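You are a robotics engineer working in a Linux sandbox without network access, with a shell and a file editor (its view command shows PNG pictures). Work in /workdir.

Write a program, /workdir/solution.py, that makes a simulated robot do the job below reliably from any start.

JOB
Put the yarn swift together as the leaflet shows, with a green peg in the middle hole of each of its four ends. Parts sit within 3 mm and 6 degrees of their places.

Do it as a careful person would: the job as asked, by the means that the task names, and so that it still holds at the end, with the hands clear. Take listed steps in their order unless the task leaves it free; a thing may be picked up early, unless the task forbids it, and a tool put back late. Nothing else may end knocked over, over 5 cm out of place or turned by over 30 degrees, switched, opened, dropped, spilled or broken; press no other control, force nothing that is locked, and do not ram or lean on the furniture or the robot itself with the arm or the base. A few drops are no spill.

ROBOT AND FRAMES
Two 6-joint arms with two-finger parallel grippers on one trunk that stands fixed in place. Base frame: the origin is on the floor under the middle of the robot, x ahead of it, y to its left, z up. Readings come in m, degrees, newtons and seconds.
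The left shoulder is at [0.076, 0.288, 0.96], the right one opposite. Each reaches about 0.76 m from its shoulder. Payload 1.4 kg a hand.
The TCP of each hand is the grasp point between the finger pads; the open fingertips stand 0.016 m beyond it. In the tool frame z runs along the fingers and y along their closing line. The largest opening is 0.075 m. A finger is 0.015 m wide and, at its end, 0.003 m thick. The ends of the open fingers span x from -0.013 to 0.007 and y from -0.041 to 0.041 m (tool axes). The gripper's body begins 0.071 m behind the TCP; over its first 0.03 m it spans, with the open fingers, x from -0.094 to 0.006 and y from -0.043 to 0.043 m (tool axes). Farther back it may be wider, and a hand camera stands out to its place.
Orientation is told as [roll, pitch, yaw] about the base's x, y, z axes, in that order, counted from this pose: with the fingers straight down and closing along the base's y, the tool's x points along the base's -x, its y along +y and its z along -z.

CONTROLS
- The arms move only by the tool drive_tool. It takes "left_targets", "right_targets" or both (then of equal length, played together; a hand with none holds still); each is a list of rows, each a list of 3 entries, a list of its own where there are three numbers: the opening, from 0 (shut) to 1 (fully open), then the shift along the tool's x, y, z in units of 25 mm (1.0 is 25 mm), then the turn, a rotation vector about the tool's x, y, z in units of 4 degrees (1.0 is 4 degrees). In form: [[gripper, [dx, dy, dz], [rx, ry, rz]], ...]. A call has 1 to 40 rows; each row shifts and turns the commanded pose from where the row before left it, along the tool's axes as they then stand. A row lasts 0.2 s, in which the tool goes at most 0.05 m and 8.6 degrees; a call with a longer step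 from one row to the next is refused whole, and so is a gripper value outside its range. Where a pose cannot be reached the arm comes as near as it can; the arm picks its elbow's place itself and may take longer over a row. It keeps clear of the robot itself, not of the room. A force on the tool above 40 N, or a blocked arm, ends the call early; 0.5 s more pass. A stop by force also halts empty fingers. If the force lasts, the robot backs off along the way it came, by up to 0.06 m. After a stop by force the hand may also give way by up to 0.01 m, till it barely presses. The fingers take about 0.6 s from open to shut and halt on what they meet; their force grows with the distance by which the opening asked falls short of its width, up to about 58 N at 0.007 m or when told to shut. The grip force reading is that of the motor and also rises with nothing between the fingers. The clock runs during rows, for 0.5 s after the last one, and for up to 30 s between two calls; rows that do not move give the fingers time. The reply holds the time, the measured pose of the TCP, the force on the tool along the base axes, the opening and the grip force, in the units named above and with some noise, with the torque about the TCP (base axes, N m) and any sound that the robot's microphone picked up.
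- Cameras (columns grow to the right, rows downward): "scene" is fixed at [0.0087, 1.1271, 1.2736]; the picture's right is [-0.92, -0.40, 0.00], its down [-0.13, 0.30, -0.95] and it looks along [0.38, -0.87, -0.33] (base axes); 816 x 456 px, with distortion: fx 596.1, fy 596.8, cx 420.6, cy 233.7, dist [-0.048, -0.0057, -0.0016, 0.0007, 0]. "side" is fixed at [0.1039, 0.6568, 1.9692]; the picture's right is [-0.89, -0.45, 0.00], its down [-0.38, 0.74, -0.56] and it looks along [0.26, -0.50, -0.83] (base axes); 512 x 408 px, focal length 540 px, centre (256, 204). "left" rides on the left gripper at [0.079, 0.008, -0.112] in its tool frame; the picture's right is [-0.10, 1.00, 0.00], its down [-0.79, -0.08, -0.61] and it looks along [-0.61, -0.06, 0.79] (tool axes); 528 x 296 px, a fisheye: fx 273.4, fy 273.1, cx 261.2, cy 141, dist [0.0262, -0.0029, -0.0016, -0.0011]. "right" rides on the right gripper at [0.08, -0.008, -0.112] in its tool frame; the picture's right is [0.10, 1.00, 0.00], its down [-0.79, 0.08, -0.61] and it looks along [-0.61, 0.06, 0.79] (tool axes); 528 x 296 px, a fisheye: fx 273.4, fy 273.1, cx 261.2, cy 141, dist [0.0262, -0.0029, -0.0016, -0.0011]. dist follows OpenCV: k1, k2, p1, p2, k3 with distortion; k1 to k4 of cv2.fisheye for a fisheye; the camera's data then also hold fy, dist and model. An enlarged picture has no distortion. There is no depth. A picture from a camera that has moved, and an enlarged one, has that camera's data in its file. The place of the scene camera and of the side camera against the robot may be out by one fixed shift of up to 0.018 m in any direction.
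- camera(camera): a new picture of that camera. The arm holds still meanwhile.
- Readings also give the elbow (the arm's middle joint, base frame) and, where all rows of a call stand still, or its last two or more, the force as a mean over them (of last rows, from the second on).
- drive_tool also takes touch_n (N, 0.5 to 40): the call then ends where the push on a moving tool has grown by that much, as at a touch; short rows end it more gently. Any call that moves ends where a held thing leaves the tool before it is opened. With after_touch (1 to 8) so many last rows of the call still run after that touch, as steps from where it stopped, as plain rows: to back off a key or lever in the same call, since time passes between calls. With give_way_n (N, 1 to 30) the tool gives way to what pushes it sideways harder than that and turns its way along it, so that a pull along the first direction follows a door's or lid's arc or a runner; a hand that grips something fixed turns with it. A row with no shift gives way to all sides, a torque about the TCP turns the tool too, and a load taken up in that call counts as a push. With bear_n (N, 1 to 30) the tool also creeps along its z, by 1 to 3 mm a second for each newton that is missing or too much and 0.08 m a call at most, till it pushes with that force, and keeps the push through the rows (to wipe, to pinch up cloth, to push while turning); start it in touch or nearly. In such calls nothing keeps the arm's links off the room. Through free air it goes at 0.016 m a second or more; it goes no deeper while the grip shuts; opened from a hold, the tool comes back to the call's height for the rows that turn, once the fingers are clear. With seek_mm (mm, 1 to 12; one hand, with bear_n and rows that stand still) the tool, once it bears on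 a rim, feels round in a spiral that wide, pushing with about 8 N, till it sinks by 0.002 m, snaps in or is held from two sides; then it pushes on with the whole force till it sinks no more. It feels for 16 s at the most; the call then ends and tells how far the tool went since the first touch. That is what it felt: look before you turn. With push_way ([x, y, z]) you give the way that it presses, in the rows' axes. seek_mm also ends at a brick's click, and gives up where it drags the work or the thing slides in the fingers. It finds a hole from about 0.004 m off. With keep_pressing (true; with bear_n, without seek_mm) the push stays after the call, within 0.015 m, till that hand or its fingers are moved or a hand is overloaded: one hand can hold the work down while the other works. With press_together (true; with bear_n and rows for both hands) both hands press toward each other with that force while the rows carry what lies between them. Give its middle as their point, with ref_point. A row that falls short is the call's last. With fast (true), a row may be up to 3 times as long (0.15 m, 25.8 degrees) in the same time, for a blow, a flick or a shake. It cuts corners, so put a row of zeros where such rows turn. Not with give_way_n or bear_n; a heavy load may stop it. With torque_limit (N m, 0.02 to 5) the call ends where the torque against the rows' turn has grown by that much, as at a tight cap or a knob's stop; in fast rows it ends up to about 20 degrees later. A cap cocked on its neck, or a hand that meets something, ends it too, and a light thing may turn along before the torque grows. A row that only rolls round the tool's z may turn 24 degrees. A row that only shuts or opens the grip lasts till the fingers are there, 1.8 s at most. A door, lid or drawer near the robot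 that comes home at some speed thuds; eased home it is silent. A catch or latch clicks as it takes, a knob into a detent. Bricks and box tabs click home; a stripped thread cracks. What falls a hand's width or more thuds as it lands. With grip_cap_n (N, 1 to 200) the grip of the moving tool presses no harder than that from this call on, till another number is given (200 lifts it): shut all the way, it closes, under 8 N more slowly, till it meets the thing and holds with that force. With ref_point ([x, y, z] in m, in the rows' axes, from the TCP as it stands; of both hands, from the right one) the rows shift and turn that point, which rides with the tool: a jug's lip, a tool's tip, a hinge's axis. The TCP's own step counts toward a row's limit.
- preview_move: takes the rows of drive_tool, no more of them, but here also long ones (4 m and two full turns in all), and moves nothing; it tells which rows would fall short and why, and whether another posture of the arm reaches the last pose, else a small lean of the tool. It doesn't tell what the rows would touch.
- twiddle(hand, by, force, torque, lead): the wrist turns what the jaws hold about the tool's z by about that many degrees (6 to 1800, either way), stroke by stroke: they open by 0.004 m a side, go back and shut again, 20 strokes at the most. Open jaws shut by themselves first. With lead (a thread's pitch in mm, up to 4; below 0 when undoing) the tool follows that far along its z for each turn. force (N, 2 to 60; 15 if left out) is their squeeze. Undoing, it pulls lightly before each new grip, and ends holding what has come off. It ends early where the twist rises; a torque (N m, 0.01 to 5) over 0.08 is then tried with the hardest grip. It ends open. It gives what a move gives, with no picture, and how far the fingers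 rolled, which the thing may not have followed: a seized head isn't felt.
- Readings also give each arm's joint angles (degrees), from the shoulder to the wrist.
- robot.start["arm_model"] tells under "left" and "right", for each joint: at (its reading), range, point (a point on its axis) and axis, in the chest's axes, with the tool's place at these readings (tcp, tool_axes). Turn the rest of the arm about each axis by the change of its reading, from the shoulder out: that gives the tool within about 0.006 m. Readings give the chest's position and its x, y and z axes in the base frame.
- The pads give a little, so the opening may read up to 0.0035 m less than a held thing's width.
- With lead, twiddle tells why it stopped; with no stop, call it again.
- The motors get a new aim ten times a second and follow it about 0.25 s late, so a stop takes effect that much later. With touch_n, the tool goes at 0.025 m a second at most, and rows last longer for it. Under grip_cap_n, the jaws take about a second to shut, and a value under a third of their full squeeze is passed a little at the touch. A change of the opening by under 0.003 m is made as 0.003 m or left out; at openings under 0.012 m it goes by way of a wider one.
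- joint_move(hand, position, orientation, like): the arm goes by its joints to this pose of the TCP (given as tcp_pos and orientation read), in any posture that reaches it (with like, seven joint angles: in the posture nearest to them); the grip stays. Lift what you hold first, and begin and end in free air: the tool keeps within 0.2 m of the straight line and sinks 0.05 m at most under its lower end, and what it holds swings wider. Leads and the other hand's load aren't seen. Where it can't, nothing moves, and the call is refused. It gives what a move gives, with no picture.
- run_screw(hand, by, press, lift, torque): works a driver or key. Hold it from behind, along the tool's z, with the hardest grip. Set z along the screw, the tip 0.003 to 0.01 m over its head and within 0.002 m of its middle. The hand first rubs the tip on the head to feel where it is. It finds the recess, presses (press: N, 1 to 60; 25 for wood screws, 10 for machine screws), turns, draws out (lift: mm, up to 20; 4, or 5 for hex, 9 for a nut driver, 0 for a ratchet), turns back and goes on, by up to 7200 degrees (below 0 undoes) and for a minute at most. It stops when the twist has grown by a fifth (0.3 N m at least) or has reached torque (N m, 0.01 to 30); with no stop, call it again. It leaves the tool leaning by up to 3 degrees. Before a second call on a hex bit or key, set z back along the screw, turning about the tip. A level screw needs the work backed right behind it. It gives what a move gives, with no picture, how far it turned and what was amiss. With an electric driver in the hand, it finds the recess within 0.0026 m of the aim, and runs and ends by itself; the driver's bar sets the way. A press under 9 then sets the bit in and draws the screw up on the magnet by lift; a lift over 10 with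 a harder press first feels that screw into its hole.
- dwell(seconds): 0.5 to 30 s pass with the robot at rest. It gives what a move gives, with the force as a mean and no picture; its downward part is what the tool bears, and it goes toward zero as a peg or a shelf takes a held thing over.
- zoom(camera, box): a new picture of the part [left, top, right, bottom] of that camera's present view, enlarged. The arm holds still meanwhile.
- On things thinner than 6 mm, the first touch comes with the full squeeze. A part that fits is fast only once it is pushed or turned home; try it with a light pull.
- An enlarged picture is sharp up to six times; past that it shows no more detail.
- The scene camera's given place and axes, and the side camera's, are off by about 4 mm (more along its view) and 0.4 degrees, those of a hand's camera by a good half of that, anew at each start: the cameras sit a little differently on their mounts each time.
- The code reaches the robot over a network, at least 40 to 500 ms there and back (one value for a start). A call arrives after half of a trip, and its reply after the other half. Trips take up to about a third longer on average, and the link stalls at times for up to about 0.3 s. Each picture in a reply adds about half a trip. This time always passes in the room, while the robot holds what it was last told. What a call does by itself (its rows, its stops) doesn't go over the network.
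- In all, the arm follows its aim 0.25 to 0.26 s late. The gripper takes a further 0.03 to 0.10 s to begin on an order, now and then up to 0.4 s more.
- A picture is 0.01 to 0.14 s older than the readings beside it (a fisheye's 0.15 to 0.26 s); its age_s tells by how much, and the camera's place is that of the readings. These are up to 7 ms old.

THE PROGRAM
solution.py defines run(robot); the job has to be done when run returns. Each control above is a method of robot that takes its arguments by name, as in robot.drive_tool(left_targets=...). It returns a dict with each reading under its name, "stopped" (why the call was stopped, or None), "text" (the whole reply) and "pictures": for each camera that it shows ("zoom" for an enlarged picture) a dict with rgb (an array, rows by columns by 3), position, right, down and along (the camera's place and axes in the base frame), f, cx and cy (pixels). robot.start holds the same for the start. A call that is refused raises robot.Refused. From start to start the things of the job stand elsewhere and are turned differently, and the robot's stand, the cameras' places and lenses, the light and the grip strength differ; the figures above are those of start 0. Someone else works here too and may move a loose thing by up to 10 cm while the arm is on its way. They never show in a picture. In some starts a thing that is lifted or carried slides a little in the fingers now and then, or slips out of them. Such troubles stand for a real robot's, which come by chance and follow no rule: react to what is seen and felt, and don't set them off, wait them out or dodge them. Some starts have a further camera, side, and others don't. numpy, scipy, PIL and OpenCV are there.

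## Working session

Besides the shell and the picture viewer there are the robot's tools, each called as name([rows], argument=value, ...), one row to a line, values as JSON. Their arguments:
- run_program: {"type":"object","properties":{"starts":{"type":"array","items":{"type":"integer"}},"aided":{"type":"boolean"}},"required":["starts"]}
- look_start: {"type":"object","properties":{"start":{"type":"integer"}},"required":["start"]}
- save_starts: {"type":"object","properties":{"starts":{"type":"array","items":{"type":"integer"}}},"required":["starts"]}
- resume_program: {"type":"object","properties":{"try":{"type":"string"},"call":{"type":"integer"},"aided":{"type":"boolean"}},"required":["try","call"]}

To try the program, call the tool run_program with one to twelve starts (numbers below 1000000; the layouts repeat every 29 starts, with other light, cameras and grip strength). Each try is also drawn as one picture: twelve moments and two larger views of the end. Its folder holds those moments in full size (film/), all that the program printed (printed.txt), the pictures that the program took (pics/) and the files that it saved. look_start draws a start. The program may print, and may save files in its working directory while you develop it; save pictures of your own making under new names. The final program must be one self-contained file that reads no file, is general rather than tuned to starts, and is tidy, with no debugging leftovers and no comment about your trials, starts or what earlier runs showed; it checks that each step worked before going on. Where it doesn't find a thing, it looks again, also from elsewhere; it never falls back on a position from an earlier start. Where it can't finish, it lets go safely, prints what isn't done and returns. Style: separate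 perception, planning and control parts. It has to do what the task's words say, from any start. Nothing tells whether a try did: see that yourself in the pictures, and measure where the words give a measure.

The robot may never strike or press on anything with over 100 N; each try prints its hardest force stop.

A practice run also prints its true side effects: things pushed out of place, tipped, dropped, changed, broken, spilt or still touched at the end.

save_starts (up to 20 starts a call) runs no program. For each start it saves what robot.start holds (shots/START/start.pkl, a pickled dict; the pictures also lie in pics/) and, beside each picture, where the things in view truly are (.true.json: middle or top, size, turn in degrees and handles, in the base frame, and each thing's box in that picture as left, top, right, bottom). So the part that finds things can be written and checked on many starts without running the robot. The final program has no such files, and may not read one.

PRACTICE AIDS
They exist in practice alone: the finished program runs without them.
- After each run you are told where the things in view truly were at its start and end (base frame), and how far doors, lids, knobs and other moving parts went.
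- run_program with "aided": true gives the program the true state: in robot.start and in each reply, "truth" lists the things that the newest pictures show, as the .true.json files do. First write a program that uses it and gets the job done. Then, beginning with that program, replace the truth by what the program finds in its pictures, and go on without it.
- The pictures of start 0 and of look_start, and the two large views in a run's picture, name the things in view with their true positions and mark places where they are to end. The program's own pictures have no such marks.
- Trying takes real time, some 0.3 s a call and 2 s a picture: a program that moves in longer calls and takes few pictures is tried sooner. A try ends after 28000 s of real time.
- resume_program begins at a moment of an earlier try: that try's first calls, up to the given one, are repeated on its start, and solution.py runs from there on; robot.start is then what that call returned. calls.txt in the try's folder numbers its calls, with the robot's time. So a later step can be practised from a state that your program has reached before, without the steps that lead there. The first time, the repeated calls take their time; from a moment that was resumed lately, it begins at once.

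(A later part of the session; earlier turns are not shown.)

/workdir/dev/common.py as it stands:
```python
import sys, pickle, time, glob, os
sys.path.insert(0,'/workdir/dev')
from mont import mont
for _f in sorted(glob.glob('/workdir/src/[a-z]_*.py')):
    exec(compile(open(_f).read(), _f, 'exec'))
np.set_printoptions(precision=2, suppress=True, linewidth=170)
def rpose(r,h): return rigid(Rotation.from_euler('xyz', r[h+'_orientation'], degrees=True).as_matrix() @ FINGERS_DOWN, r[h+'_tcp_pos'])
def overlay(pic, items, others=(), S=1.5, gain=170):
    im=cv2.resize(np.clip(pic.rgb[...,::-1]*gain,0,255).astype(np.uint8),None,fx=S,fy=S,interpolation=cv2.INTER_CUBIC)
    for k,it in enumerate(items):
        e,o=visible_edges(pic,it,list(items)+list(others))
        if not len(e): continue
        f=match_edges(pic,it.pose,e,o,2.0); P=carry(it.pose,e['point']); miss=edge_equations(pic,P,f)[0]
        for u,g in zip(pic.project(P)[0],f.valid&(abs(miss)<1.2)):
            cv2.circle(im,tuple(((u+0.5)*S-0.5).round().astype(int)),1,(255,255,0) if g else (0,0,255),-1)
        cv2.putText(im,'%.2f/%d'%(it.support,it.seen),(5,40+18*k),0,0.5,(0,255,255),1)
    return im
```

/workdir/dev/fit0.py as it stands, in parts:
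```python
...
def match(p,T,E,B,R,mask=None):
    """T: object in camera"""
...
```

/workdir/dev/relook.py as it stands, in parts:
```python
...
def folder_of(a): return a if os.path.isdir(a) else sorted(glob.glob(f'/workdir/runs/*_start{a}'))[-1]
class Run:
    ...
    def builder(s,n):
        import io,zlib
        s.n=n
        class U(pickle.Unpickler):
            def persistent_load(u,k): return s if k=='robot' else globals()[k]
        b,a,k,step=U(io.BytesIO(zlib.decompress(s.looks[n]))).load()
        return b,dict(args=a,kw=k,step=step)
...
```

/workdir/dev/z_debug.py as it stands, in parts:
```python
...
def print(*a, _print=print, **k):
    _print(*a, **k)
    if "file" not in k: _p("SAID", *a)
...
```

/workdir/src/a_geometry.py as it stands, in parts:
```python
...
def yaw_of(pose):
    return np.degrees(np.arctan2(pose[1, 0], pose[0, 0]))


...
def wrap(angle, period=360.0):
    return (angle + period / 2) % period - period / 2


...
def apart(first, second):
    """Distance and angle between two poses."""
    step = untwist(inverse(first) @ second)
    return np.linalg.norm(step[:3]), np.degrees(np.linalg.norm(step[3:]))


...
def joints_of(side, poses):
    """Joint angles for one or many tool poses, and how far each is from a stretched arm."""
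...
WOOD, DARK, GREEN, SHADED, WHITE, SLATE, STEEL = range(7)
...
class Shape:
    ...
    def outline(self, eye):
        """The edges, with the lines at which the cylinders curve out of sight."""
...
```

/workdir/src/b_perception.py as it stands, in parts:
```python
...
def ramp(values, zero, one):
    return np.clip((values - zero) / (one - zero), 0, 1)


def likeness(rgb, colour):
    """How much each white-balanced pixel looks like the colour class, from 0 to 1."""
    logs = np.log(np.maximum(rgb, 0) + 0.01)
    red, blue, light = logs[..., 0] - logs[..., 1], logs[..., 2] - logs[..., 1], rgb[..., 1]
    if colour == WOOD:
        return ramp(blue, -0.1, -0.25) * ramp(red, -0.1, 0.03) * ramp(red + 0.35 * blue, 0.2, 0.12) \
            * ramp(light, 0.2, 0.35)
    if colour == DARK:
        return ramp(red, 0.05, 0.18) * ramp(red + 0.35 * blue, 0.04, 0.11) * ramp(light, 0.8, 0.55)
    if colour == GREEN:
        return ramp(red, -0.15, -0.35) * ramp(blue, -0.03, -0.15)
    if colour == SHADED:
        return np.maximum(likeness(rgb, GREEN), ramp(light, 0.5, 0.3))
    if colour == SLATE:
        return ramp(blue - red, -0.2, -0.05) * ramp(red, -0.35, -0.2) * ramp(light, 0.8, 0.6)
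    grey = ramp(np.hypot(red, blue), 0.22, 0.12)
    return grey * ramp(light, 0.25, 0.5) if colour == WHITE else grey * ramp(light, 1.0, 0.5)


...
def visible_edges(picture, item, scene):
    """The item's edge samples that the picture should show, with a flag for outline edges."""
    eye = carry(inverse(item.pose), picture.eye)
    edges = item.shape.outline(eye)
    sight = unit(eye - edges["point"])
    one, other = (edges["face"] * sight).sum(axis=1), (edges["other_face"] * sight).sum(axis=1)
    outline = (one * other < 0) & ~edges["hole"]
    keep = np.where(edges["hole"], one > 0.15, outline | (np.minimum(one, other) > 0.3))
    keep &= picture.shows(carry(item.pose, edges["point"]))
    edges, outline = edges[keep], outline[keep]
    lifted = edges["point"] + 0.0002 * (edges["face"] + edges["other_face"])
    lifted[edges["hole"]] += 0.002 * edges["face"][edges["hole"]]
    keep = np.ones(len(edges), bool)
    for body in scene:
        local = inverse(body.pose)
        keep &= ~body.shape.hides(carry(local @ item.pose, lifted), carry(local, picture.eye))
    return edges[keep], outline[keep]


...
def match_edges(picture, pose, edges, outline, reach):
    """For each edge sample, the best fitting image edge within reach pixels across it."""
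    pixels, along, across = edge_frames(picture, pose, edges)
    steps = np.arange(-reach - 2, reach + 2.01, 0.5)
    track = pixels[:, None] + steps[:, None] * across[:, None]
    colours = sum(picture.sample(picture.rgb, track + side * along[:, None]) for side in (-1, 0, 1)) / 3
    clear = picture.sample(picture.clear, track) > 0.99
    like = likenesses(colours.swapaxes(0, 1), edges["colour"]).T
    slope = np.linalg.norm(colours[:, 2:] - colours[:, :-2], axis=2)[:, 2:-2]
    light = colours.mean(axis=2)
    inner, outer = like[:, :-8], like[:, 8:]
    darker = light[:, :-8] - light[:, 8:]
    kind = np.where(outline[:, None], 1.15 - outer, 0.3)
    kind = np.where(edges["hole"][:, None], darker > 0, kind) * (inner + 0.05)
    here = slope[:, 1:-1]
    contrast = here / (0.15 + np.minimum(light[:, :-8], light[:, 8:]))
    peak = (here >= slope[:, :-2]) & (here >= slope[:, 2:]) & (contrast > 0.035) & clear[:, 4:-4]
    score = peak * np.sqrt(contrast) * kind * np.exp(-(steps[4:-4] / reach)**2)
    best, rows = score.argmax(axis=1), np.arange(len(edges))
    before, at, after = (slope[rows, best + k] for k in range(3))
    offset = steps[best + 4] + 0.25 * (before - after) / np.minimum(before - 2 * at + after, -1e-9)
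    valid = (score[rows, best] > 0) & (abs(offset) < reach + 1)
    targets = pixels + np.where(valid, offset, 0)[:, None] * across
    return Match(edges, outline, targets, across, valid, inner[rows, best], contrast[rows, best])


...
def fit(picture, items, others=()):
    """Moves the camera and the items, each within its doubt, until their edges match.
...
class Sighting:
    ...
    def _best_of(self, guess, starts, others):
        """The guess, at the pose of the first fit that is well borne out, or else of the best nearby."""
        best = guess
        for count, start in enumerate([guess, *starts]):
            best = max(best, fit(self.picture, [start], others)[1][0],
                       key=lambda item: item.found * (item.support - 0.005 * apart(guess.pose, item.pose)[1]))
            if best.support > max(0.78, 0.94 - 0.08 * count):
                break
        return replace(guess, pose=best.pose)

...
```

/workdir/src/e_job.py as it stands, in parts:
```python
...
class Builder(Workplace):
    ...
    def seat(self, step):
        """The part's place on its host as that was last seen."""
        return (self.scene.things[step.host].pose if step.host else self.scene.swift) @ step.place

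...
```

View /workdir/dev/m1.png

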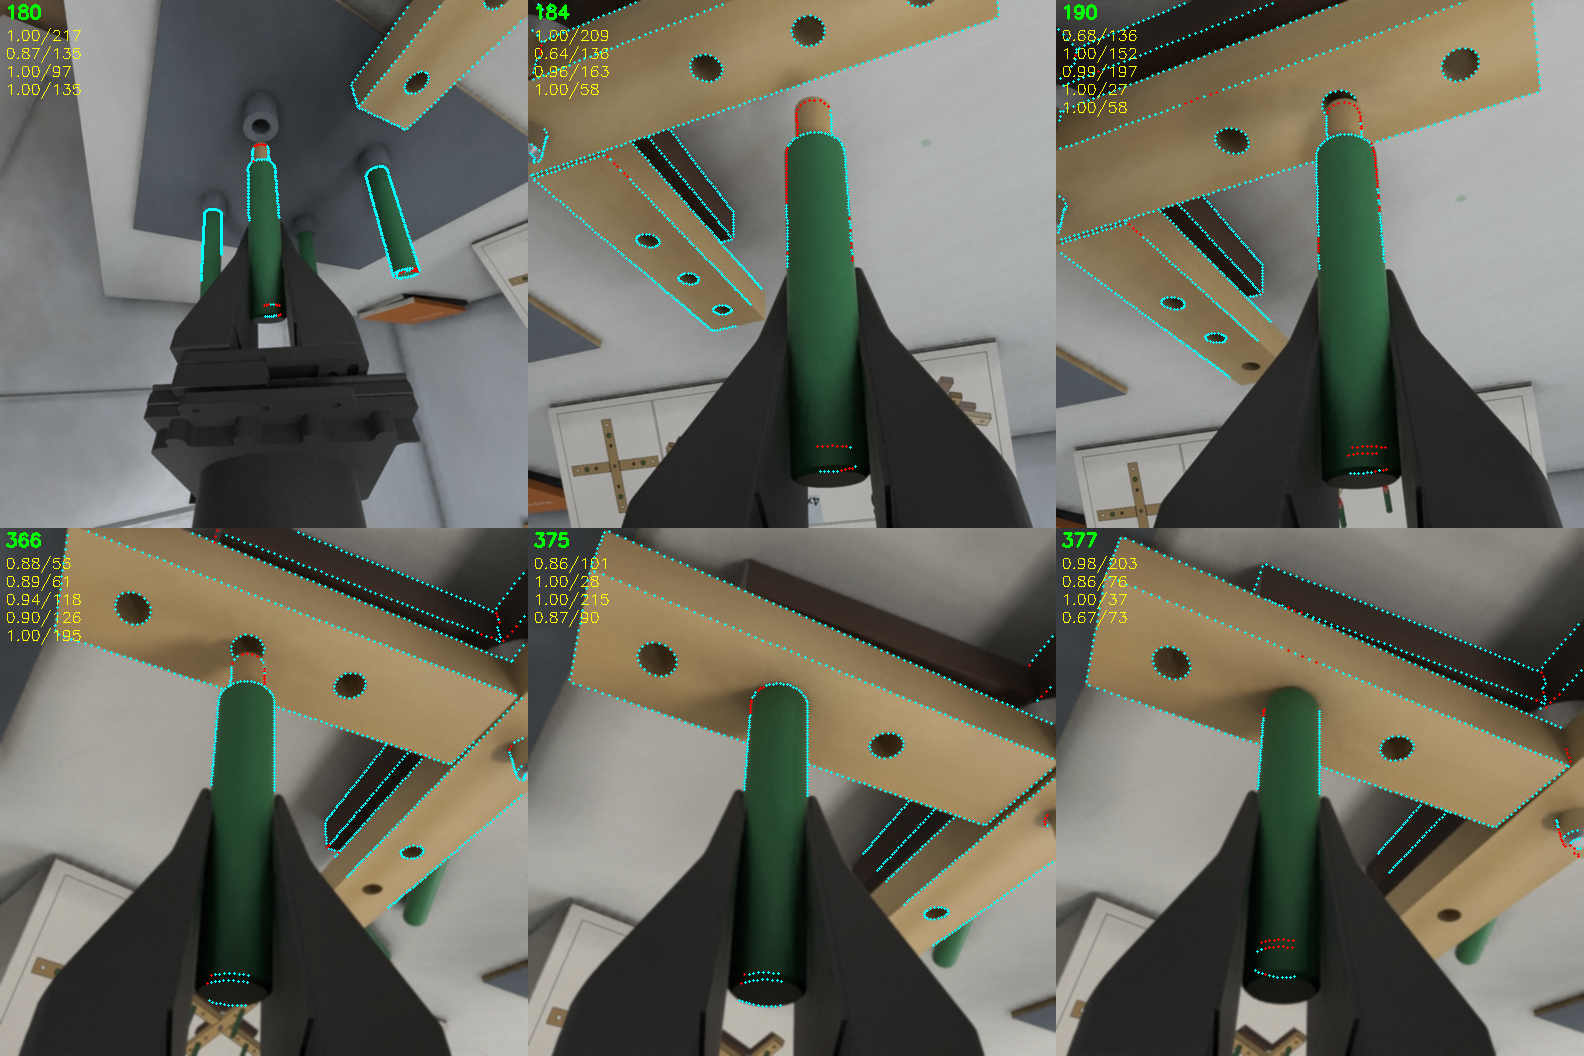

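```bash
cd /workdir && python3 - <<'E'
p='src/b_perception.py'; s=open(p).read()
s=s.replace("ramp(light, 0.5, 0.3))\n    if colour == SLATE","ramp(light, 0.34, 0.24))\n    if colour == SLATE")
s=s.replace('''    kind = np.where(outline[:, None], 1.15 - outer, 0.3)
''','''    kind = np.where(outline[:, None], 1.15 - outer, 0.3) * ((edges["colour"] != SHADED)[:, None] | (outer < 0.5))
''')
s=s.replace('''        best = guess
        for count, start in enumerate([guess, *starts]):
            best = max(best, fit(self.picture, [start], others)[1][0],
                       key=lambda item: item.found * (item.support - 0.005 * apart(guess.pose, item.pose)[1]))
''','''        def worth(item):
            distance, angle = apart(guess.pose, item.pose)
            return item.found * (item.support - 5 * distance - 0.003 * angle) * np.sqrt(item.seen)

        best = guess
        for count, start in enumerate([guess, *starts]):
            best = max(best, fit(self.picture, [start], others)[1][0], key=worth)
''')
open(p,'w').write(s)
E
cd dev; time OMP_NUM_THREADS=1 python3 chain.py '027_start*' 2>&1 | cut -c1-200
```

```text
/027_start1 #486 r tilt 20 z52 n14 mean [ 0.1 -0.8  0.7  0.   1. ] sd [0.6 0.4 0.5 0.5] worst [1.3 1.5 1.4] 
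/027_start1 #529 r tilt 28 z51 n11 mean [-1.3  0.   0.8  0.2  0.9] sd [0.3 0.4 0.4 0.7] worst [1.7 0.7 1.2] 
/027_start1 #565 r tilt 10 z52 n14 mean [0.5 0.1 0.4 0.4 1. ] sd [0.3 0.5 0.3 0.3] worst [1.2 0.9 0.9] 
/027_start1 #617 r tilt 20 z52 n14 mean [-0.4 -0.1 -0.2  0.1  1. ] sd [0.7 0.3 0.3 0.4] worst [1.4 0.6 0.7] 
027_start10 #166 r tilt 20 z52 n14 mean [-0.2 -0.7  0.3  0.2  1. ] sd [0.6 0.5 0.6 0.9] worst [1.2 1.7 1.3] 
027_start10 #227 r tilt 10 z52 n7 mean [ 0.2 -0.5  0.6  0.1  1. ] sd [0.1 0.3 0.2 0.8] worst [0.5 1.2 0.8] 
027_start10 #257 r tilt 20 z52 n9 mean [-0.5 -0.1 -0.1  0.3  1. ] sd [0.2 0.4 0.2 0.1] worst [0.8 0.6 0.3] 
027_start10 #294 r tilt 10 z52 n14 mean [ 0.3  0.2 -0.3  0.   1. ] sd [0.4 0.3 0.5 0.7] worst [1.  0.8 1.2] 
027_start12 #170 r tilt 35 z51 n14 mean [ 2.  -0.2 -1.5 -1.1  0.8] sd [0.6 0.4 0.3 1.5] worst [3.4 1.1 2.2] 
027_start12 #213 r tilt 42 z50 n12 mean [ 0.9  0.2 -0.1 -0.6  1. ] sd [0.4 0.4 0.3 0.4] worst [1.5 1.2 0.5] 
027_start12 #256 r tilt 20 z52 n14 mean [ 1.   0.6 -0.   0.8  0.9] sd [0.6 0.4 0.4 0.7] worst [1.7 1.4 0.9] 
027_start12 #358 r tilt 20 z52 n14 mean [-0.4  0.3  0.1  0.4  1. ] sd [1.1 0.4 0.9 1. ] worst [3.  1.1 2. ] 
/027_start2 #177 l tilt 28 z51 n15 mean [ 0.3  0.1 -0.2  1.1  1. ] sd [0.7 0.6 0.8 0.8] worst [2.1 1.1 1.8] 
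/027_start6 #190 l tilt 42 z50 n10 mean [ 0.1 -0.5  0.3  0.3  1. ] sd [0.7 0.4 1.1 0.5] worst [1.9 0.9 2.2] 
/027_start6 #229 l tilt 28 z51 n14 mean [ 1.2 -0.5 -0.4 -0.1  0.9] sd [1.3 0.5 1.3 1.2] worst [3.6 1.2 4.4] 
/027_start6 #309 r tilt 20 z52 n14 mean [-0.8 -0.4  0.8  0.   1. ] sd [0.3 0.7 0.4 0.4] worst [1.4 2.3 1.6] 
/027_start6 #369 r tilt 20 z52 n14 mean [-0.5  0.2  0.4  0.2  1. ] sd [0.4 0.3 0.3 0.1] worst [1.1 0.6 1. ] 
/027_start9 #218 r tilt 28 z51 n8 mean [-1.3 -0.   0.8  0.5  0.9] sd [0.2 0.4 0.4 0.5] worst [1.6 0.6 1.7] 
/027_start9 #246 r tilt 42 z50 n14 mean [-0.1 -0.1  0.7 -0.7  1. ] sd [0.4 0.5 0.6 0.5] worst [1.  1.  1.9] 
/027_start9 #307 r tilt 20 z52 n14 mean [ 0.1 -0.4 -0.   0.7  0.9] sd [0.6 0.4 0.5 0.5] worst [1.2 0.9 1.2] 
/027_start9 #357 r tilt 20 z52 n11 mean [ 1.4 -0.4 -0.8  0.   0.9] sd [1.2 0.5 0.3 0.6] worst [4.  1.1 1.5] 
real	1m4.040s
user	2m1.928s
sys	0m0.288s
```

```bash
cd /workdir && python3 - <<'E'
p='src/b_perception.py'; s=open(p).read()
s=s.replace('''    kind = np.where(outline[:, None], 1.15 - outer, 0.3) * ((edges["colour"] != SHADED)[:, None] | (outer < 0.5))
''','''    kind = np.where(outline[:, None], 1.15 - outer, 0.3)
    kind[(outline & (edges["colour"] == SHADED))[:, None] & (outer > 0.5)] = 0.0
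''')
s=s.replace('''    keep = np.where(edges["hole"], one > 0.15, outline | (np.minimum(one, other) > 0.3))
''','''    steep = np.minimum(one, other) > np.where(edges["colour"] == SHADED, 0.08, 0.3)
    keep = np.where(edges["hole"], one > 0.15, outline | steep)
''')
open(p,'w').write(s)
E
cd dev; OMP_NUM_THREADS=1 python3 chain.py '027_start*' 2>&1 | cut -c1-200;  python3 chainv.py 12 170 173 179 185 && cp m1.png m2.png && python3 chainv.py 6 229 232 238 246 && python3 -c "
import cv2,numpy as np
cv2.imwrite('m1.png',np.vstack([cv2.imread('m2.png'),cv2.imread('m1.png')]))"
```

```text
/027_start1 #486 r tilt 20 z52 n14 mean [-0.3 -0.9  0.9  0.   1. ] sd [0.5 0.4 0.4 0.6] worst [1.4 1.6 1.4] 
/027_start1 #529 r tilt 28 z51 n11 mean [-0.6  0.1  0.6 -0.3  1. ] sd [0.4 0.4 0.4 0.4] worst [1.3 0.8 1.2] 
/027_start1 #565 r tilt 10 z52 n14 mean [0.1 0.  0.8 0.1 1. ] sd [0.3 0.5 0.4 0.2] worst [0.7 1.  1.3] 
/027_start1 #617 r tilt 20 z52 n14 mean [-0.6 -0.1 -0.1  0.1  1. ] sd [0.5 0.3 0.3 0.4] worst [1.7 0.6 0.6] 
027_start10 #166 r tilt 20 z52 n14 mean [-0.5 -0.8  0.5 -0.1  1. ] sd [0.4 0.4 0.4 0.3] worst [1.1 1.5 1.1] 
027_start10 #227 r tilt 10 z52 n7 mean [-0.1 -0.5  0.8  0.   1. ] sd [0.3 0.3 0.2 0.6] worst [0.5 1.2 1.1] 
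027_start10 #257 r tilt 20 z52 n9 mean [-0.5 -0.1 -0.1  0.2  1. ] sd [0.2 0.4 0.2 0.1] worst [0.9 0.6 0.3] 
027_start10 #294 r tilt 10 z52 n14 mean [-0.1  0.1  0.  -0.1  1. ] sd [0.6 0.3 0.5 0.4] worst [1.2 0.7 1.2] 
027_start12 #170 r tilt 35 z51 n14 mean [ 0.1 -0.3  0.9 -0.3  0.9] sd [0.6 0.4 0.3 0.5] worst [1.1 1.1 1.5] 
027_start12 #213 r tilt 42 z50 n12 mean [ 0.9  0.2 -0.1 -0.6  1. ] sd [0.4 0.4 0.3 0.4] worst [1.5 1.2 0.5] 
027_start12 #256 r tilt 20 z52 n14 mean [0.3 0.6 0.4 0.1 0.8] sd [0.2 0.4 0.3 0.2] worst [0.6 1.3 1. ] 
027_start12 #358 r tilt 20 z52 n13 mean [-0.8  0.3  0.3 -0.1  0.9] sd [1.2 0.4 0.7 0.7] worst [3.4 1.  1.9] 378:--
/027_start2 #177 l tilt 28 z51 n15 mean [ 0.5  0.1 -0.8  0.7  0.9] sd [1.1 0.5 1.4 0.8] worst [2.2 1.  4.1] 
/027_start6 #190 l tilt 42 z50 n10 mean [ 0.1 -0.5  0.3  0.3  1. ] sd [0.7 0.4 1.1 0.5] worst [1.9 0.9 2.2] 
/027_start6 #229 l tilt 28 z51 n14 mean [ 0.8 -0.5 -0.5 -0.1  0.9] sd [1.5 0.5 1.4 0.6] worst [3.5 1.2 4.3] 
/027_start6 #309 r tilt 20 z52 n14 mean [-0.8 -0.4  0.8  0.   1. ] sd [0.3 0.7 0.4 0.3] worst [1.3 2.3 1.6] 
/027_start6 #369 r tilt 20 z52 n14 mean [-0.4  0.2  0.3  0.1  1. ] sd [0.4 0.3 0.3 0.2] worst [0.9 0.6 0.8] 
/027_start9 #218 r tilt 28 z51 n8 mean [-1.2 -0.   0.7  0.3  0.9] sd [0.3 0.4 0.4 0.4] worst [1.8 0.6 1.6] 
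/027_start9 #246 r tilt 42 z50 n14 mean [-0.1 -0.1  0.7 -0.8  1. ] sd [0.4 0.5 0.6 0.5] worst [1. 1. 2.] 
/027_start9 #307 r tilt 20 z52 n14 mean [-0.4 -0.4  0.2  0.1  0.9] sd [0.3 0.3 0.5 0.2] worst [1.  1.  1.6] 
/027_start9 #357 r tilt 20 z52 n11 mean [ 1.  -0.4 -0.6 -0.1  0.9] sd [1.2 0.5 0.3 0.5] worst [3.6 1.1 1.1] 
170 [ 0.21 -0.87  0.45  0.1   0.25  0.22]
173 True 0.99 [ 1.49  0.21 -3.37  0.23 -0.95  0.22] h7.2 true z 9 1 lean 0.7
175 True 0.87 [ 1.63  0.51 -3.42  0.65 -1.22  0.22] h116.6 true z 117 1 lean 1.0
177 True 0.88 [ 1.21  0.4  -3.25  0.15 -1.15  0.21] h43.4 true z 43 2 lean 1.9
179 True 0.90 [ 1.14  0.14 -3.19 -0.5  -1.25  0.21] h21.4 true z 21 3 lean 2.8
181 True 0.86 [ 1.13  0.12 -3.17 -0.46 -1.4   0.21] h22.4 true z 22 3 lean 2.5
183 True 0.87 [ 1.1   0.11 -3.17 -0.55 -1.34  0.21] h20.4 true z 20 3 lean 2.8
185 True 0.87 [ 1.11  0.1  -3.17 -0.49 -1.33  0.21] h21.2 true z 21 2 lean 2.2
229 [-1.05 -0.26 -1.59 -0.05  0.84 -0.06]
232 True 0.99 [-0.35 -0.98 -2.02 -1.09  0.19 -0.05] h10.1 true z 11 1 lean 1.4
234 True 0.83 [-1.64 -0.83 -1.67 -0.74  1.62 -0.07] h119.0 true z 123 1 lean 1.9
236 True 0.79 [-3.7  -0.75  0.25 -0.68  3.22 -0.08] h48.9 true z 51 1 lean 1.6
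238 True 0.82 [-3.92 -0.74  0.43 -0.59  2.87 -0.08] h26.0 true z 27 1 lean 1.2
240 True 0.96 [-4.64 -0.68  1.16 -0.57  3.   -0.08] h24.2 true z 25 1 lean 1.0
242 True 0.82 [-4.25 -0.71  0.76 -0.66  2.21 -0.07] h24.0 true z 25 1 lean 0.2
244 True 0.80 [-4.29 -0.68  0.81 -0.59  2.08 -0.07] h16.4 true z 17 2 lean 0.8
246 True 0.93 [-4.52 -0.67  1.06 -0.66  1.61 -0.07] h16.9 true z 15 2 lean 1.7
```

View /workdir/dev/m1.png

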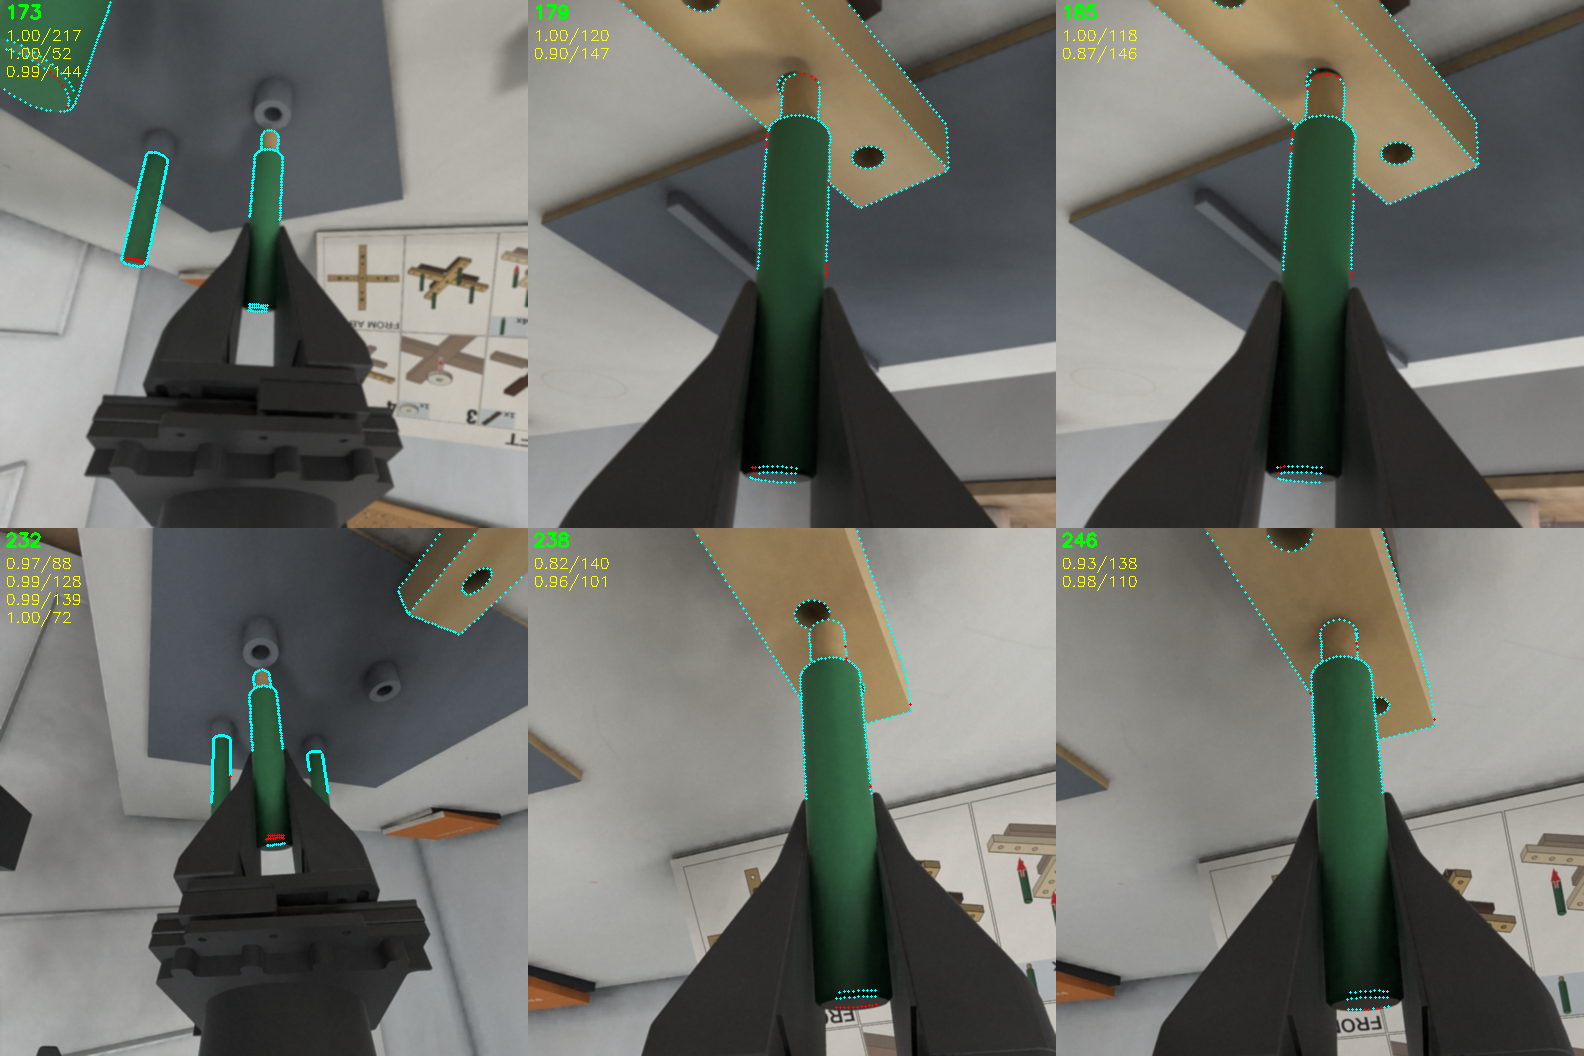

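```bash
cd /workdir/dev && cat > t41.py <<'E'
from relook import *
import re
for f in sorted(glob.glob('/workdir/runs/02[3-7]_start*')):
    if not os.path.exists(f+'/rec.pkl'): continue
    L=open(f+'/trace.txt').read().splitlines(); R=None; out=None
    for l in L:
        if l.startswith('TAKE'):
            if out: print(out[:230]); out=None
            if 'peg' in l: out=f[-11:]+' '+' '.join(l.split()[3:4]+l.split()[5:8]); first=True
        if out is None: continue
        if '> dive' in l: out+=' |D'
        if '> ease_in' in l: out+=' |E'
        if 'stir' in l: out+=' s'
        m=re.match(r'  #(\d+) .* h(\S+) m\[(\S+) (\S+)\] l(\S+) t\S+ above(\S+)',l)
        if m and float(m[2])<24:
            if first:
                first=False
                try:
                    R=R or Run(f); b,K=R.builder(int(m[1])); seat=b.seat(K['step']); sw=joints_of(b.hand.side,b.hand.read)[0]
                    out+=' %s ang %.0f plane %.0f'%(K['step'].host[:2],abs(wrap(yaw_of(seat)-yaw_of(b.hand.pose),180)),abs(wrap(yaw_of(seat)-sw[0],180)))
                except Exception as e: out+=' ?'
            out+=' %.0f%s(%s,%s)'%(float(m[2]),'' if float(m[2])-float(m[6])<1 else 'v%.0f'%(float(m[2])-float(m[6])),m[3],m[4])
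    if out: print(out[:230])
E
python3 t41.py 2>&1 | sed 's/_start/s/; s/tilt //'
```

```text
/023s0 #337 right 28 ? 10(53.9,-385.6) 19(-1.1,2.5) 20(0.1,-0.1) |D 14(0.2,-0.1) 11(0.2,-0.1) |E 11(0.2,0.1) 7(0.0,-0.1) 1(-0.2,-0.2)
/023s0 #368 right 20 ? 13(62.2,-288.7) 23(1.0,1.3) 19(-1.8,0.5) 22(1.2,0.4) 22(1.2,0.4) 22(1.4,-0.9) 20(-0.6,-0.5) |D 16(-0.1,0.4) 13(-0.1,0.1) 9(-0.4,-0.0) |E 9(-0.4,-0.0) 2(-0.8,-0.1)
/023s0 #410 right 35 ? 12(-38.8,-406.3) 23(0.4,2.5) 17(-0.7,2.7) 19(-0.7,0.9) 22(0.7,0.2) |D 18(0.3,0.2) 17(0.5,-0.9) 15(0.3,0.0) 13(0.2,0.0) 10(0.1,-0.3) |E 10(0.1,-0.3) 1(-0.2,-0.0) -0v1(-3.7,-0.5) 0(0.6,0.1)
/023s0 #454 right 20 ? 11(133.6,-244.3) 23(0.5,0.0) |D 14(-0.3,-0.1) 9(0.1,0.2) |E 9(0.1,0.1) 1(-0.8,-0.1)
/023s0 #491 right 42
/023s0 #498 right 42
/023s0 #505 right 42
/023s0 #512 right 42
/023s0 #519 right 42
/023s0 #526 right 42
/023s0 #533 right 42
/023s0 #540 right 42
/023s0 #547 right 42
/023s0 #556 right 42
/023s2 #221 left 28 ? 10(219.9,-227.3) 22(-0.7,0.4) |D 13(0.0,0.2) 7(-0.1,0.2) |E 7(-0.1,0.1) 1(-0.5,0.1)
/023s2 #249 left 42
/023s2 #269 left 28
/023s2 #290 left 28
/023s2 #311 left 28
/023s2 #334 left 28
/023s2 #355 left 28
/023s2 #378 left 28
/023s2 #399 left 28
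/023s2 #420 left 28
/023s2 #441 left 28
/027s1 #478 right 20 lo ang 88 plane 88 13(-94.2,-330.6) 18(-1.9,2.5) 21(0.2,1.0) 21(0.5,0.7) |D 13(-0.3,0.0) 12(0.3,0.1) 12(0.3,0.1) s 8(-0.5,-0.1) |E 8(-0.4,-0.1) 5(-0.1,-0.3) 0(-0.0,-0.2) 0v1(-0.3,-0.0) 0v1(-0.3,-0.0)
/027s1 #522 right 28 up ang 14 plane 1 11(-20.1,-281.4) 22(0.9,0.8) 19(-0.8,0.3) |D 13(0.1,0.0) 10(0.1,0.1) |E 10(0.1,0.1) 3(0.2,0.2) 0(0.0,0.1) 0(-0.1,0.2)
/027s1 #556 right 10 up ang 35 plane 24 15(141.6,-290.3) 23(-0.2,1.7) 20(-0.6,2.0) 20(-0.6,0.5) |D 18v1(2.4,-0.9) 22(0.9,-1.0) 22(2.2,-0.3) 21(-0.0,-0.4) |D 16(-0.3,-0.2) 14(-0.0,-0.1) 12(0.1,0.0) 10(0.1,0.0) |E 10(0.1,0
/027s1 #604 right 20 lo ang 53 plane 68 13(105.6,-240.8) 24(-0.4,1.2) 20(-0.7,1.0) 21(0.1,1.1) 21(0.0,-1.2) 21(-0.4,-1.1) |D 17v2(1.6,0.1) 17v5(1.6,0.1) 19(-0.4,-0.6) |D 19(1.7,-2.4) 22(-0.4,-2.1) 23(0.6,-0.4) 20(-1.2,0.
027s10 #158 right 20 lo ang 79 plane 90 11(33.9,-387.7) 20(-0.2,1.0) 18(-1.7,1.8) 20(-0.3,0.1) |D 18(2.2,-0.3) 24(1.0,-1.1) 21(-0.9,1.0) 18(0.1,0.7) 20(-1.0,0.8) 20(-1.1,1.0) 23(0.4,0.1) |D 16(0.9,-0.1) 13(-0.3,-0.0) 12(
027s10 #213 right 10
027s10 #220 right 10 up ang 8 plane 5 14(148.7,-274.4) 23(-0.1,0.6) |D 11(-0.4,-0.1) |E 11(-0.4,-0.1) 4(0.0,-0.2) 0(0.1,-0.1)
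027s10 #246 right 20 up ang 7 plane 14 13(61.2,-362.7) 23(1.1,1.1) 21(-0.8,0.2) |D 16v1(0.2,-0.1) 12(0.1,-0.0) 8(-0.3,-0.0) |E 8(-0.3,-0.0) 1(-0.1,-0.2)
027s10 #280 right 20
027s10 #287 right 10 lo ang 67 plane 67 16v2(133.0,-252.9) 24(-0.9,0.5) 19(-1.6,0.5) 20(-1.0,0.5) 21(-1.0,0.5) |D 17(2.9,-0.1) 22(0.1,-0.1) |D 16v2(0.3,-0.0) 8(-0.1,-0.2) |E 6(-0.3,-0.0) 3v1(-0.5,-0.1) 1(-0.2,0.1)
027s12 #162 right 35 up ang 52 plane 89 8(220.6,-334.0) 19(-2.2,1.4) 20(1.1,2.5) 18(-0.6,2.1) 19(-0.2,0.7) |D 19(0.6,-0.8) 15(1.2,-1.3) 15v4(0.5,-1.9) s 4(2.9,0.1) |E 4(2.9,0.0) -0(2.8,0.0) 0(3.2,0.1) 2(3.0,0.0) 1(3.2,-0
027s12 #206 right 42 lo ang 73 plane 9 12(195.4,-320.9) 23(-0.8,0.8) 20(-0.3,0.9) 19(0.2,0.1) |D 16(0.3,0.1) 16v1(0.1,0.1) s 9(-0.5,-0.1) |E 9(-0.3,-0.2) 4(0.0,-0.3) 2(-0.0,0.1) -0(0.6,0.1)
027s12 #243 right 20 lo ang 9 plane 19 11(120.8,-388.8) 24(0.3,1.6) 22(0.9,1.5) 20(0.5,1.3) 18(-0.6,1.3) 20(-0.7,1.6) 20(-0.3,0.3) |D 19(4.1,-1.6) 21(0.7,-1.4) 21(0.4,-1.3) 22(0.7,-0.1) |D 19(2.0,-0.4) 21(-0.7,-0.1) 21(-
027s12 #351 right 20 up ang 67 plane 69 12(-19.5,-322.8) 24(1.4,0.2) 20(-0.6,0.5) |D 9(0.0,0.1) |E 10(-0.2,-0.1) 3(-0.1,-0.1) 1v4(0.1,-0.3) -3(4.0,0.2) 2(4.6,0.1) 2(3.8,0.2) -1v3(5.5,0.1) 2(4.3,0.4) |E 23(-0.3,-0.3) |D 1
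/027s2 #170 left 28 up ang 30 plane 38 8(248.7,-196.9) 20(-2.1,0.4) 21(-0.5,0.9) |D 15(0.9,1.2) 13(1.6,-1.1) 13v2(1.6,-1.0) s 13v6(1.2,1.3) s 13v6(1.3,0.5) 16(1.2,1.6) 23(-0.5,0.3) |D 14(0.4,-0.8) 13v4(1.0,-1.1) s 13v7(0
/027s6 #183 left 42 up ang 40 plane 37 7(283.9,-178.9) 21(-0.3,0.2) |D 16v2(0.7,-0.6) 16v6(0.3,-0.2) s 4v1(1.3,-0.4) |E 4v1(1.4,-0.4) 2(1.5,-0.1) 1(1.5,-0.1)
/027s6 #216 left 28 lo ang 65 plane 62 10(129.5,-248.3) 24(-0.1,3.5) 21(0.2,2.7) 21(0.2,-0.2) |D 13(0.3,-0.3) 13v2(3.3,-0.2) 13v4(3.7,-0.0) s 14v6(-1.9,-1.0) s 14v6(-1.9,-0.8) 14(-1.9,-1.0) 22(0.2,0.6) |D 17(0.6,-0.1) 15
/027s6 #301 right 20 lo ang 11 plane 3 10(73.9,-341.3) 18(-1.4,-1.0) 20(0.3,-1.2) 20(0.4,-1.2) 20(0.0,0.5) |D 18(2.2,0.3) 21(-1.7,0.7) 22(1.3,0.4) 22(1.5,-0.0) 22(1.1,0.0) 22(1.1,0.0) 21(-1.1,0.9) 23(1.7,0.3) 21(0.6,0.4)
/027s6 #362 right 20 up ang 88 plane 84 12(-75.8,-209.9) 24(-0.7,1.5) 20(-0.5,1.5) 20(-0.4,0.4) |D 16(-0.5,-0.4) 12(-0.2,0.2) 9(-0.0,-0.2) |E 9(-0.0,-0.3) 2(-0.1,0.2) 0v2(-0.5,-0.1) 0v2(-0.5,-0.0) 0v2(-0.5,-0.0) 0(-0.3,0
/027s6 #428 left 20
/027s6 #438 left 28
/027s6 #445 left 28
/027s6 #452 left 28
/027s6 #459 left 28
/027s6 #466 left 28
/027s6 #473 left 28
/027s6 #480 left 28
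/027s6 #487 left 28
/027s6 #494 left 28
/027s9 #210 right 28 lo ang 89 plane 89 13(-108.7,-313.1) 23(0.1,0.6) |D 16(0.4,0.1) 13(0.2,-0.0) 11(0.3,0.0) |E 11(0.3,0.1) 1(-1.3,-0.1)
/027s9 #239 right 42 up ang 2 plane 4 12v1(-118.2,-233.0) 20(-1.9,0.3) 21(0.8,-0.0) |D 17(1.4,0.5) 17v2(1.1,0.5) 18(1.9,0.2) 19(-2.1,-0.3) 22(-0.2,-0.5) |D 17(-0.3,-0.3) 16(-0.1,-0.3) 16(-1.0,-0.1) s 17(1.6,0.1) 24(-0.9,
/027s9 #300 right 20 up ang 14 plane 16 10(150.2,-305.9) 23(-0.9,2.6) 21(0.5,1.3) 19(0.5,-0.9) 20(-1.5,-1.0) 22(0.7,-1.2) 21(-0.2,1.2) |D 17(2.6,1.4) 21(0.4,1.1) 21(0.4,0.6) |D 18(1.7,0.5) 14v2(0.0,0.2) 3(0.0,-0.2) |E 3(
/027s9 #348 right 20 lo ang 72 plane 75 12(-59.3,-221.9) 24(-0.2,0.5) |D 16v2(1.0,0.4) 10(0.0,0.2) |E 10(0.2,0.3) 2(-0.1,0.2) 0v1(-0.3,-0.1) -5v1(0.9,-0.2) 2(5.4,0.2) 1(5.1,0.2)
```

```bash
cd /workdir/dev && cat p_friction.py | head -40; cat > t42.py <<'E'
from relook import *
R=Run(folder_of(sys.argv[1])); last=None
for n in sorted(k for k in R.looks if int(sys.argv[2])<=k<=int(sys.argv[3])):
    b,L=R.builder(n); h=b.hand
    a,r=joints_of(h.side,h.aim)[0],joints_of(h.side,h.read)[0]
    if last is not None: print(n,'dAim',' '.join('%5.2f'%x for x in a-last[0]),' dRead',' '.join('%5.2f'%x for x in r-last[1]),' lag',' '.join('%5.2f'%x for x in a-r))
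    last=a,r
print(r)
E
python3 t42.py 6 318 346; python3 t42.py 12 263 300
```

```text
import pickle
def run(robot):
    rng=np.random.default_rng(1); log=[]
    class R:
        start=robot.start
        def drive_tool(s,**k):
            s.last=robot.drive_tool(**k); return s.last
    r=R()
    for side,pose in (("right",level(0.45,-0.05,0.93,45)@pointing(35)),("left",level(0.42,0.1,0.93,-20)@pointing(15))):
        h=Hand(r,side)
        h.move(raised(h.pose,0.05),pose)
        def note(tag):
            q=np.array(r.last[side+"_joint angles"])[[0,1,3,4,5,6]]
            log.append((side,tag,h.aim.copy(),h.read.copy(),q))
        note("start")
        for dz in (-0.01,-0.01,0.01,0.01):
            h._drive(h._glide([raised(h.aim,dz)],0.004)); note("step%+.0f"%(dz*1000))
            for _ in range(2): h._drive([h.aim]*4); note("rest")
        for dz in [-0.002]*8+[0.002]*8:
            h._drive([raised(h.aim,dz)]); note("small%+.0f"%(dz*1000))
        home=h.aim
        for k in range(14):
            h._drive([shift(*rng.normal(0,0.002,3))@home]); note("random")
        for k in range(14):
            goal=shift(*rng.normal(0,0.002,3))@home; q=joints_of(side,goal)[0]
            band=np.array([0.3,0.8,0.6,0.6,0.5,0.4])*[1,1,-1,1,1,1]
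            aims=[]
            for a in (1.3,-1.1,0.9,-0.7,0.5,-0.25,0): aims+=[forward(side,q+a*band)]*2
            h._drive(aims); note("degauss")
        for k in range(14):
            goal=shift(*rng.normal(0,0.002,3))@home; q=joints_of(side,goal)[0]
            band=np.array([0.3,0.8,0.6,0.6,0.5,0.4])*[1,-1,-1,1,1,1]
            h._drive([forward(side,q+a*band) for a in (2,2,2,1.5,1,0.6,0.3,0)]); note("oneway")
        h.move(level(0.24,0.34*SIDES[side],1.02)@pointing(10))
    pickle.dump(log,open("log.pkl","wb"))
320 dAim  0.21 -0.55  0.35 -0.45 -0.10 -0.31  dRead  0.05 -0.42  0.43 -0.64 -0.15 -0.07  lag -0.15 -0.34  0.00  0.06  0.09  0.16
322 dAim  0.11 -0.02 -0.16  0.21  0.07 -0.22  dRead  0.08 -0.00 -0.07  0.07  0.01  0.02  lag -0.12 -0.35 -0.09  0.20  0.16 -0.08
324 dAim  0.08  0.02 -0.18  0.23  0.12 -0.19  dRead -0.00 -0.01  0.01  0.14  0.46 -0.09  lag -0.04 -0.32 -0.28  0.29 -0.19 -0.19
326 dAim -0.05  0.71  0.61 -1.21  0.03  0.18  dRead  0.01  0.15  0.35 -0.90 -0.06 -0.02  lag -0.10  0.24 -0.01 -0.02 -0.09  0.02
328 dAim -0.00 -0.72 -1.03  1.75  0.00  0.00  dRead -0.01 -0.07 -0.67  1.65  0.01  0.03  lag -0.10 -0.41 -0.37  0.08 -0.10 -0.01
330 dAim -0.00 -0.17  0.23 -0.62 -0.04 -0.04  dRead  0.01 -0.10  0.05 -0.56 -0.04 -0.03  lag -0.11 -0.48 -0.18  0.02 -0.10 -0.03
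332 dAim -0.02 -0.03  0.21 -0.11 -0.06 -0.05  dRead -0.01 -0.08 -0.02  0.09 -0.10  0.01  lag -0.13 -0.43  0.05 -0.19 -0.06 -0.08
334 dAim -0.04 -0.03  0.30 -0.17  0.07 -0.02  dRead  0.04 -0.09  0.31 -0.33  0.00 -0.04  lag -0.20 -0.37  0.03 -0.03  0.01 -0.06
336 dAim -0.06  0.04 -0.04  0.16  0.12 -0.00  dRead  0.00  0.00  0.00  0.00  0.00  0.00  lag -0.26 -0.34 -0.01  0.13  0.13 -0.06
338 dAim -0.08  0.04 -0.04  0.16  0.14 -0.02  dRead -0.19  0.04  0.09  0.29  0.23 -0.10  lag -0.15 -0.34 -0.14  0.00  0.04  0.02
340 dAim  0.01  0.01 -0.15 -0.13 -0.10  0.08  dRead  0.17 -0.11 -0.33 -0.07 -0.14  0.01  lag -0.31 -0.22  0.04 -0.05  0.09  0.09
342 dAim -0.04 -0.04  0.36 -0.21  0.03  0.17  dRead -0.12  0.10  0.29 -0.19  0.06 -0.07  lag -0.23 -0.35  0.11 -0.08  0.06  0.33
344 dAim -0.04  0.74  0.78 -1.34  0.07  0.37  dRead -0.03  0.23  0.91 -1.39  0.06  0.50  lag -0.25  0.16 -0.01 -0.03  0.07  0.19
346 dAim  0.03  0.06  0.37 -0.46 -0.26 -0.55  dRead -0.04  0.07  0.21 -0.49  0.06 -0.25  lag -0.18  0.15  0.14 -0.00 -0.24 -0.11
[52.52 32.52 92.4  40.68  5.79  5.71]
265 dAim -0.04  1.11  3.01 -3.88  0.06  0.01  dRead -0.13  1.24  2.67 -3.50  0.26 -0.06  lag  0.22  0.06  0.10  0.14  0.18  0.03
267 dAim -0.11  0.10  0.45 -0.67 -0.06 -0.06  dRead -0.06  0.14  0.33 -0.67  0.03  0.06  lag  0.17  0.01  0.22  0.14  0.08 -0.09
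269 dAim -0.11 -0.05  0.27 -0.24 -0.07  0.00  dRead -0.10  0.06  0.28 -0.24  0.02  0.10  lag  0.16 -0.10  0.21  0.13 -0.01 -0.18
271 dAim -0.09 -0.12 -0.02  0.07 -0.03 -0.04  dRead -0.00  0.00  0.43 -0.43  0.00  0.00  lag  0.07 -0.21 -0.24  0.64 -0.04 -0.22
273 dAim -0.11 -0.10 -0.49  0.47  0.02 -0.04  dRead -0.01  0.05 -0.59  0.73 -0.02 -0.37  lag -0.03 -0.37 -0.14  0.38  0.00  0.11
275 dAim -0.12 -0.12  0.02 -0.19  0.07  0.27  dRead -0.16 -0.02  0.02 -0.09  0.05  0.16  lag  0.02 -0.48 -0.14  0.28  0.02  0.22
277 dAim -0.01  0.68  0.66 -1.25  0.09  0.53  dRead -0.14  0.08  0.46 -1.44  0.14  0.60  lag  0.15  0.12  0.06  0.47 -0.03  0.15
279 dAim  0.00 -0.67 -1.12  1.80 -0.00 -0.00  dRead  0.03  0.03 -0.90  1.77 -0.07 -0.01  lag  0.12 -0.58 -0.17  0.50  0.04  0.16
281 dAim  0.21 -0.23  0.44 -0.38 -0.07 -0.48  dRead  0.17 -0.09  0.14 -0.05 -0.02 -0.07  lag  0.16 -0.72  0.14  0.17 -0.00 -0.25
283 dAim  0.18 -0.28  0.52 -0.49 -0.01 -0.44  dRead  0.11 -0.33  0.45 -0.42  0.04 -0.59  lag  0.23 -0.67  0.21  0.10 -0.06 -0.11
285 dAim  0.07  0.85  0.70 -1.21  0.04  0.60  dRead -0.01  0.22  0.54 -1.06  0.01  0.29  lag  0.32 -0.03  0.37 -0.05 -0.03  0.20
287 dAim  0.00 -0.68 -1.12  1.80 -0.00 -0.00  dRead  0.07  0.07 -0.84  1.47 -0.06 -0.06  lag  0.25 -0.78  0.09  0.28  0.04  0.26
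289 dAim  0.14 -0.08  0.17 -0.37 -0.11 -0.08  dRead  0.34 -0.10  0.09 -0.00 -0.28  0.06  lag  0.05 -0.76  0.17 -0.09  0.21  0.11
291 dAim -0.29 -0.01  0.07 -0.27  0.28 -0.11  dRead -0.32  0.04 -0.08 -0.63  0.52 -0.08  lag  0.08 -0.82  0.32  0.27 -0.03  0.08
293 dAim -0.13 -0.00  0.11  0.27 -0.29 -0.18  dRead -0.08 -0.16  0.45  0.00 -0.08 -0.20  lag  0.04 -0.66 -0.02  0.54 -0.24  0.10
295 dAim -0.12 -0.01 -0.10  0.12 -0.17  0.14  dRead -0.09 -0.02 -0.16  0.56 -0.37  0.19  lag  0.01 -0.65  0.05  0.10 -0.05  0.05
297 dAim -0.01  0.02  0.05 -0.40  0.14 -0.07  dRead -0.08 -0.10  0.15 -0.84  0.17  0.06  lag  0.08 -0.54 -0.04  0.54 -0.08 -0.08
299 dAim  0.04  0.07 -0.03  0.37  0.10 -0.04  dRead  0.00  0.08 -0.10  0.22 -0.01  0.00  lag  0.12 -0.55  0.03  0.70  0.02 -0.12
[48.8  29.81 93.22 39.9   1.09  3.54]
```

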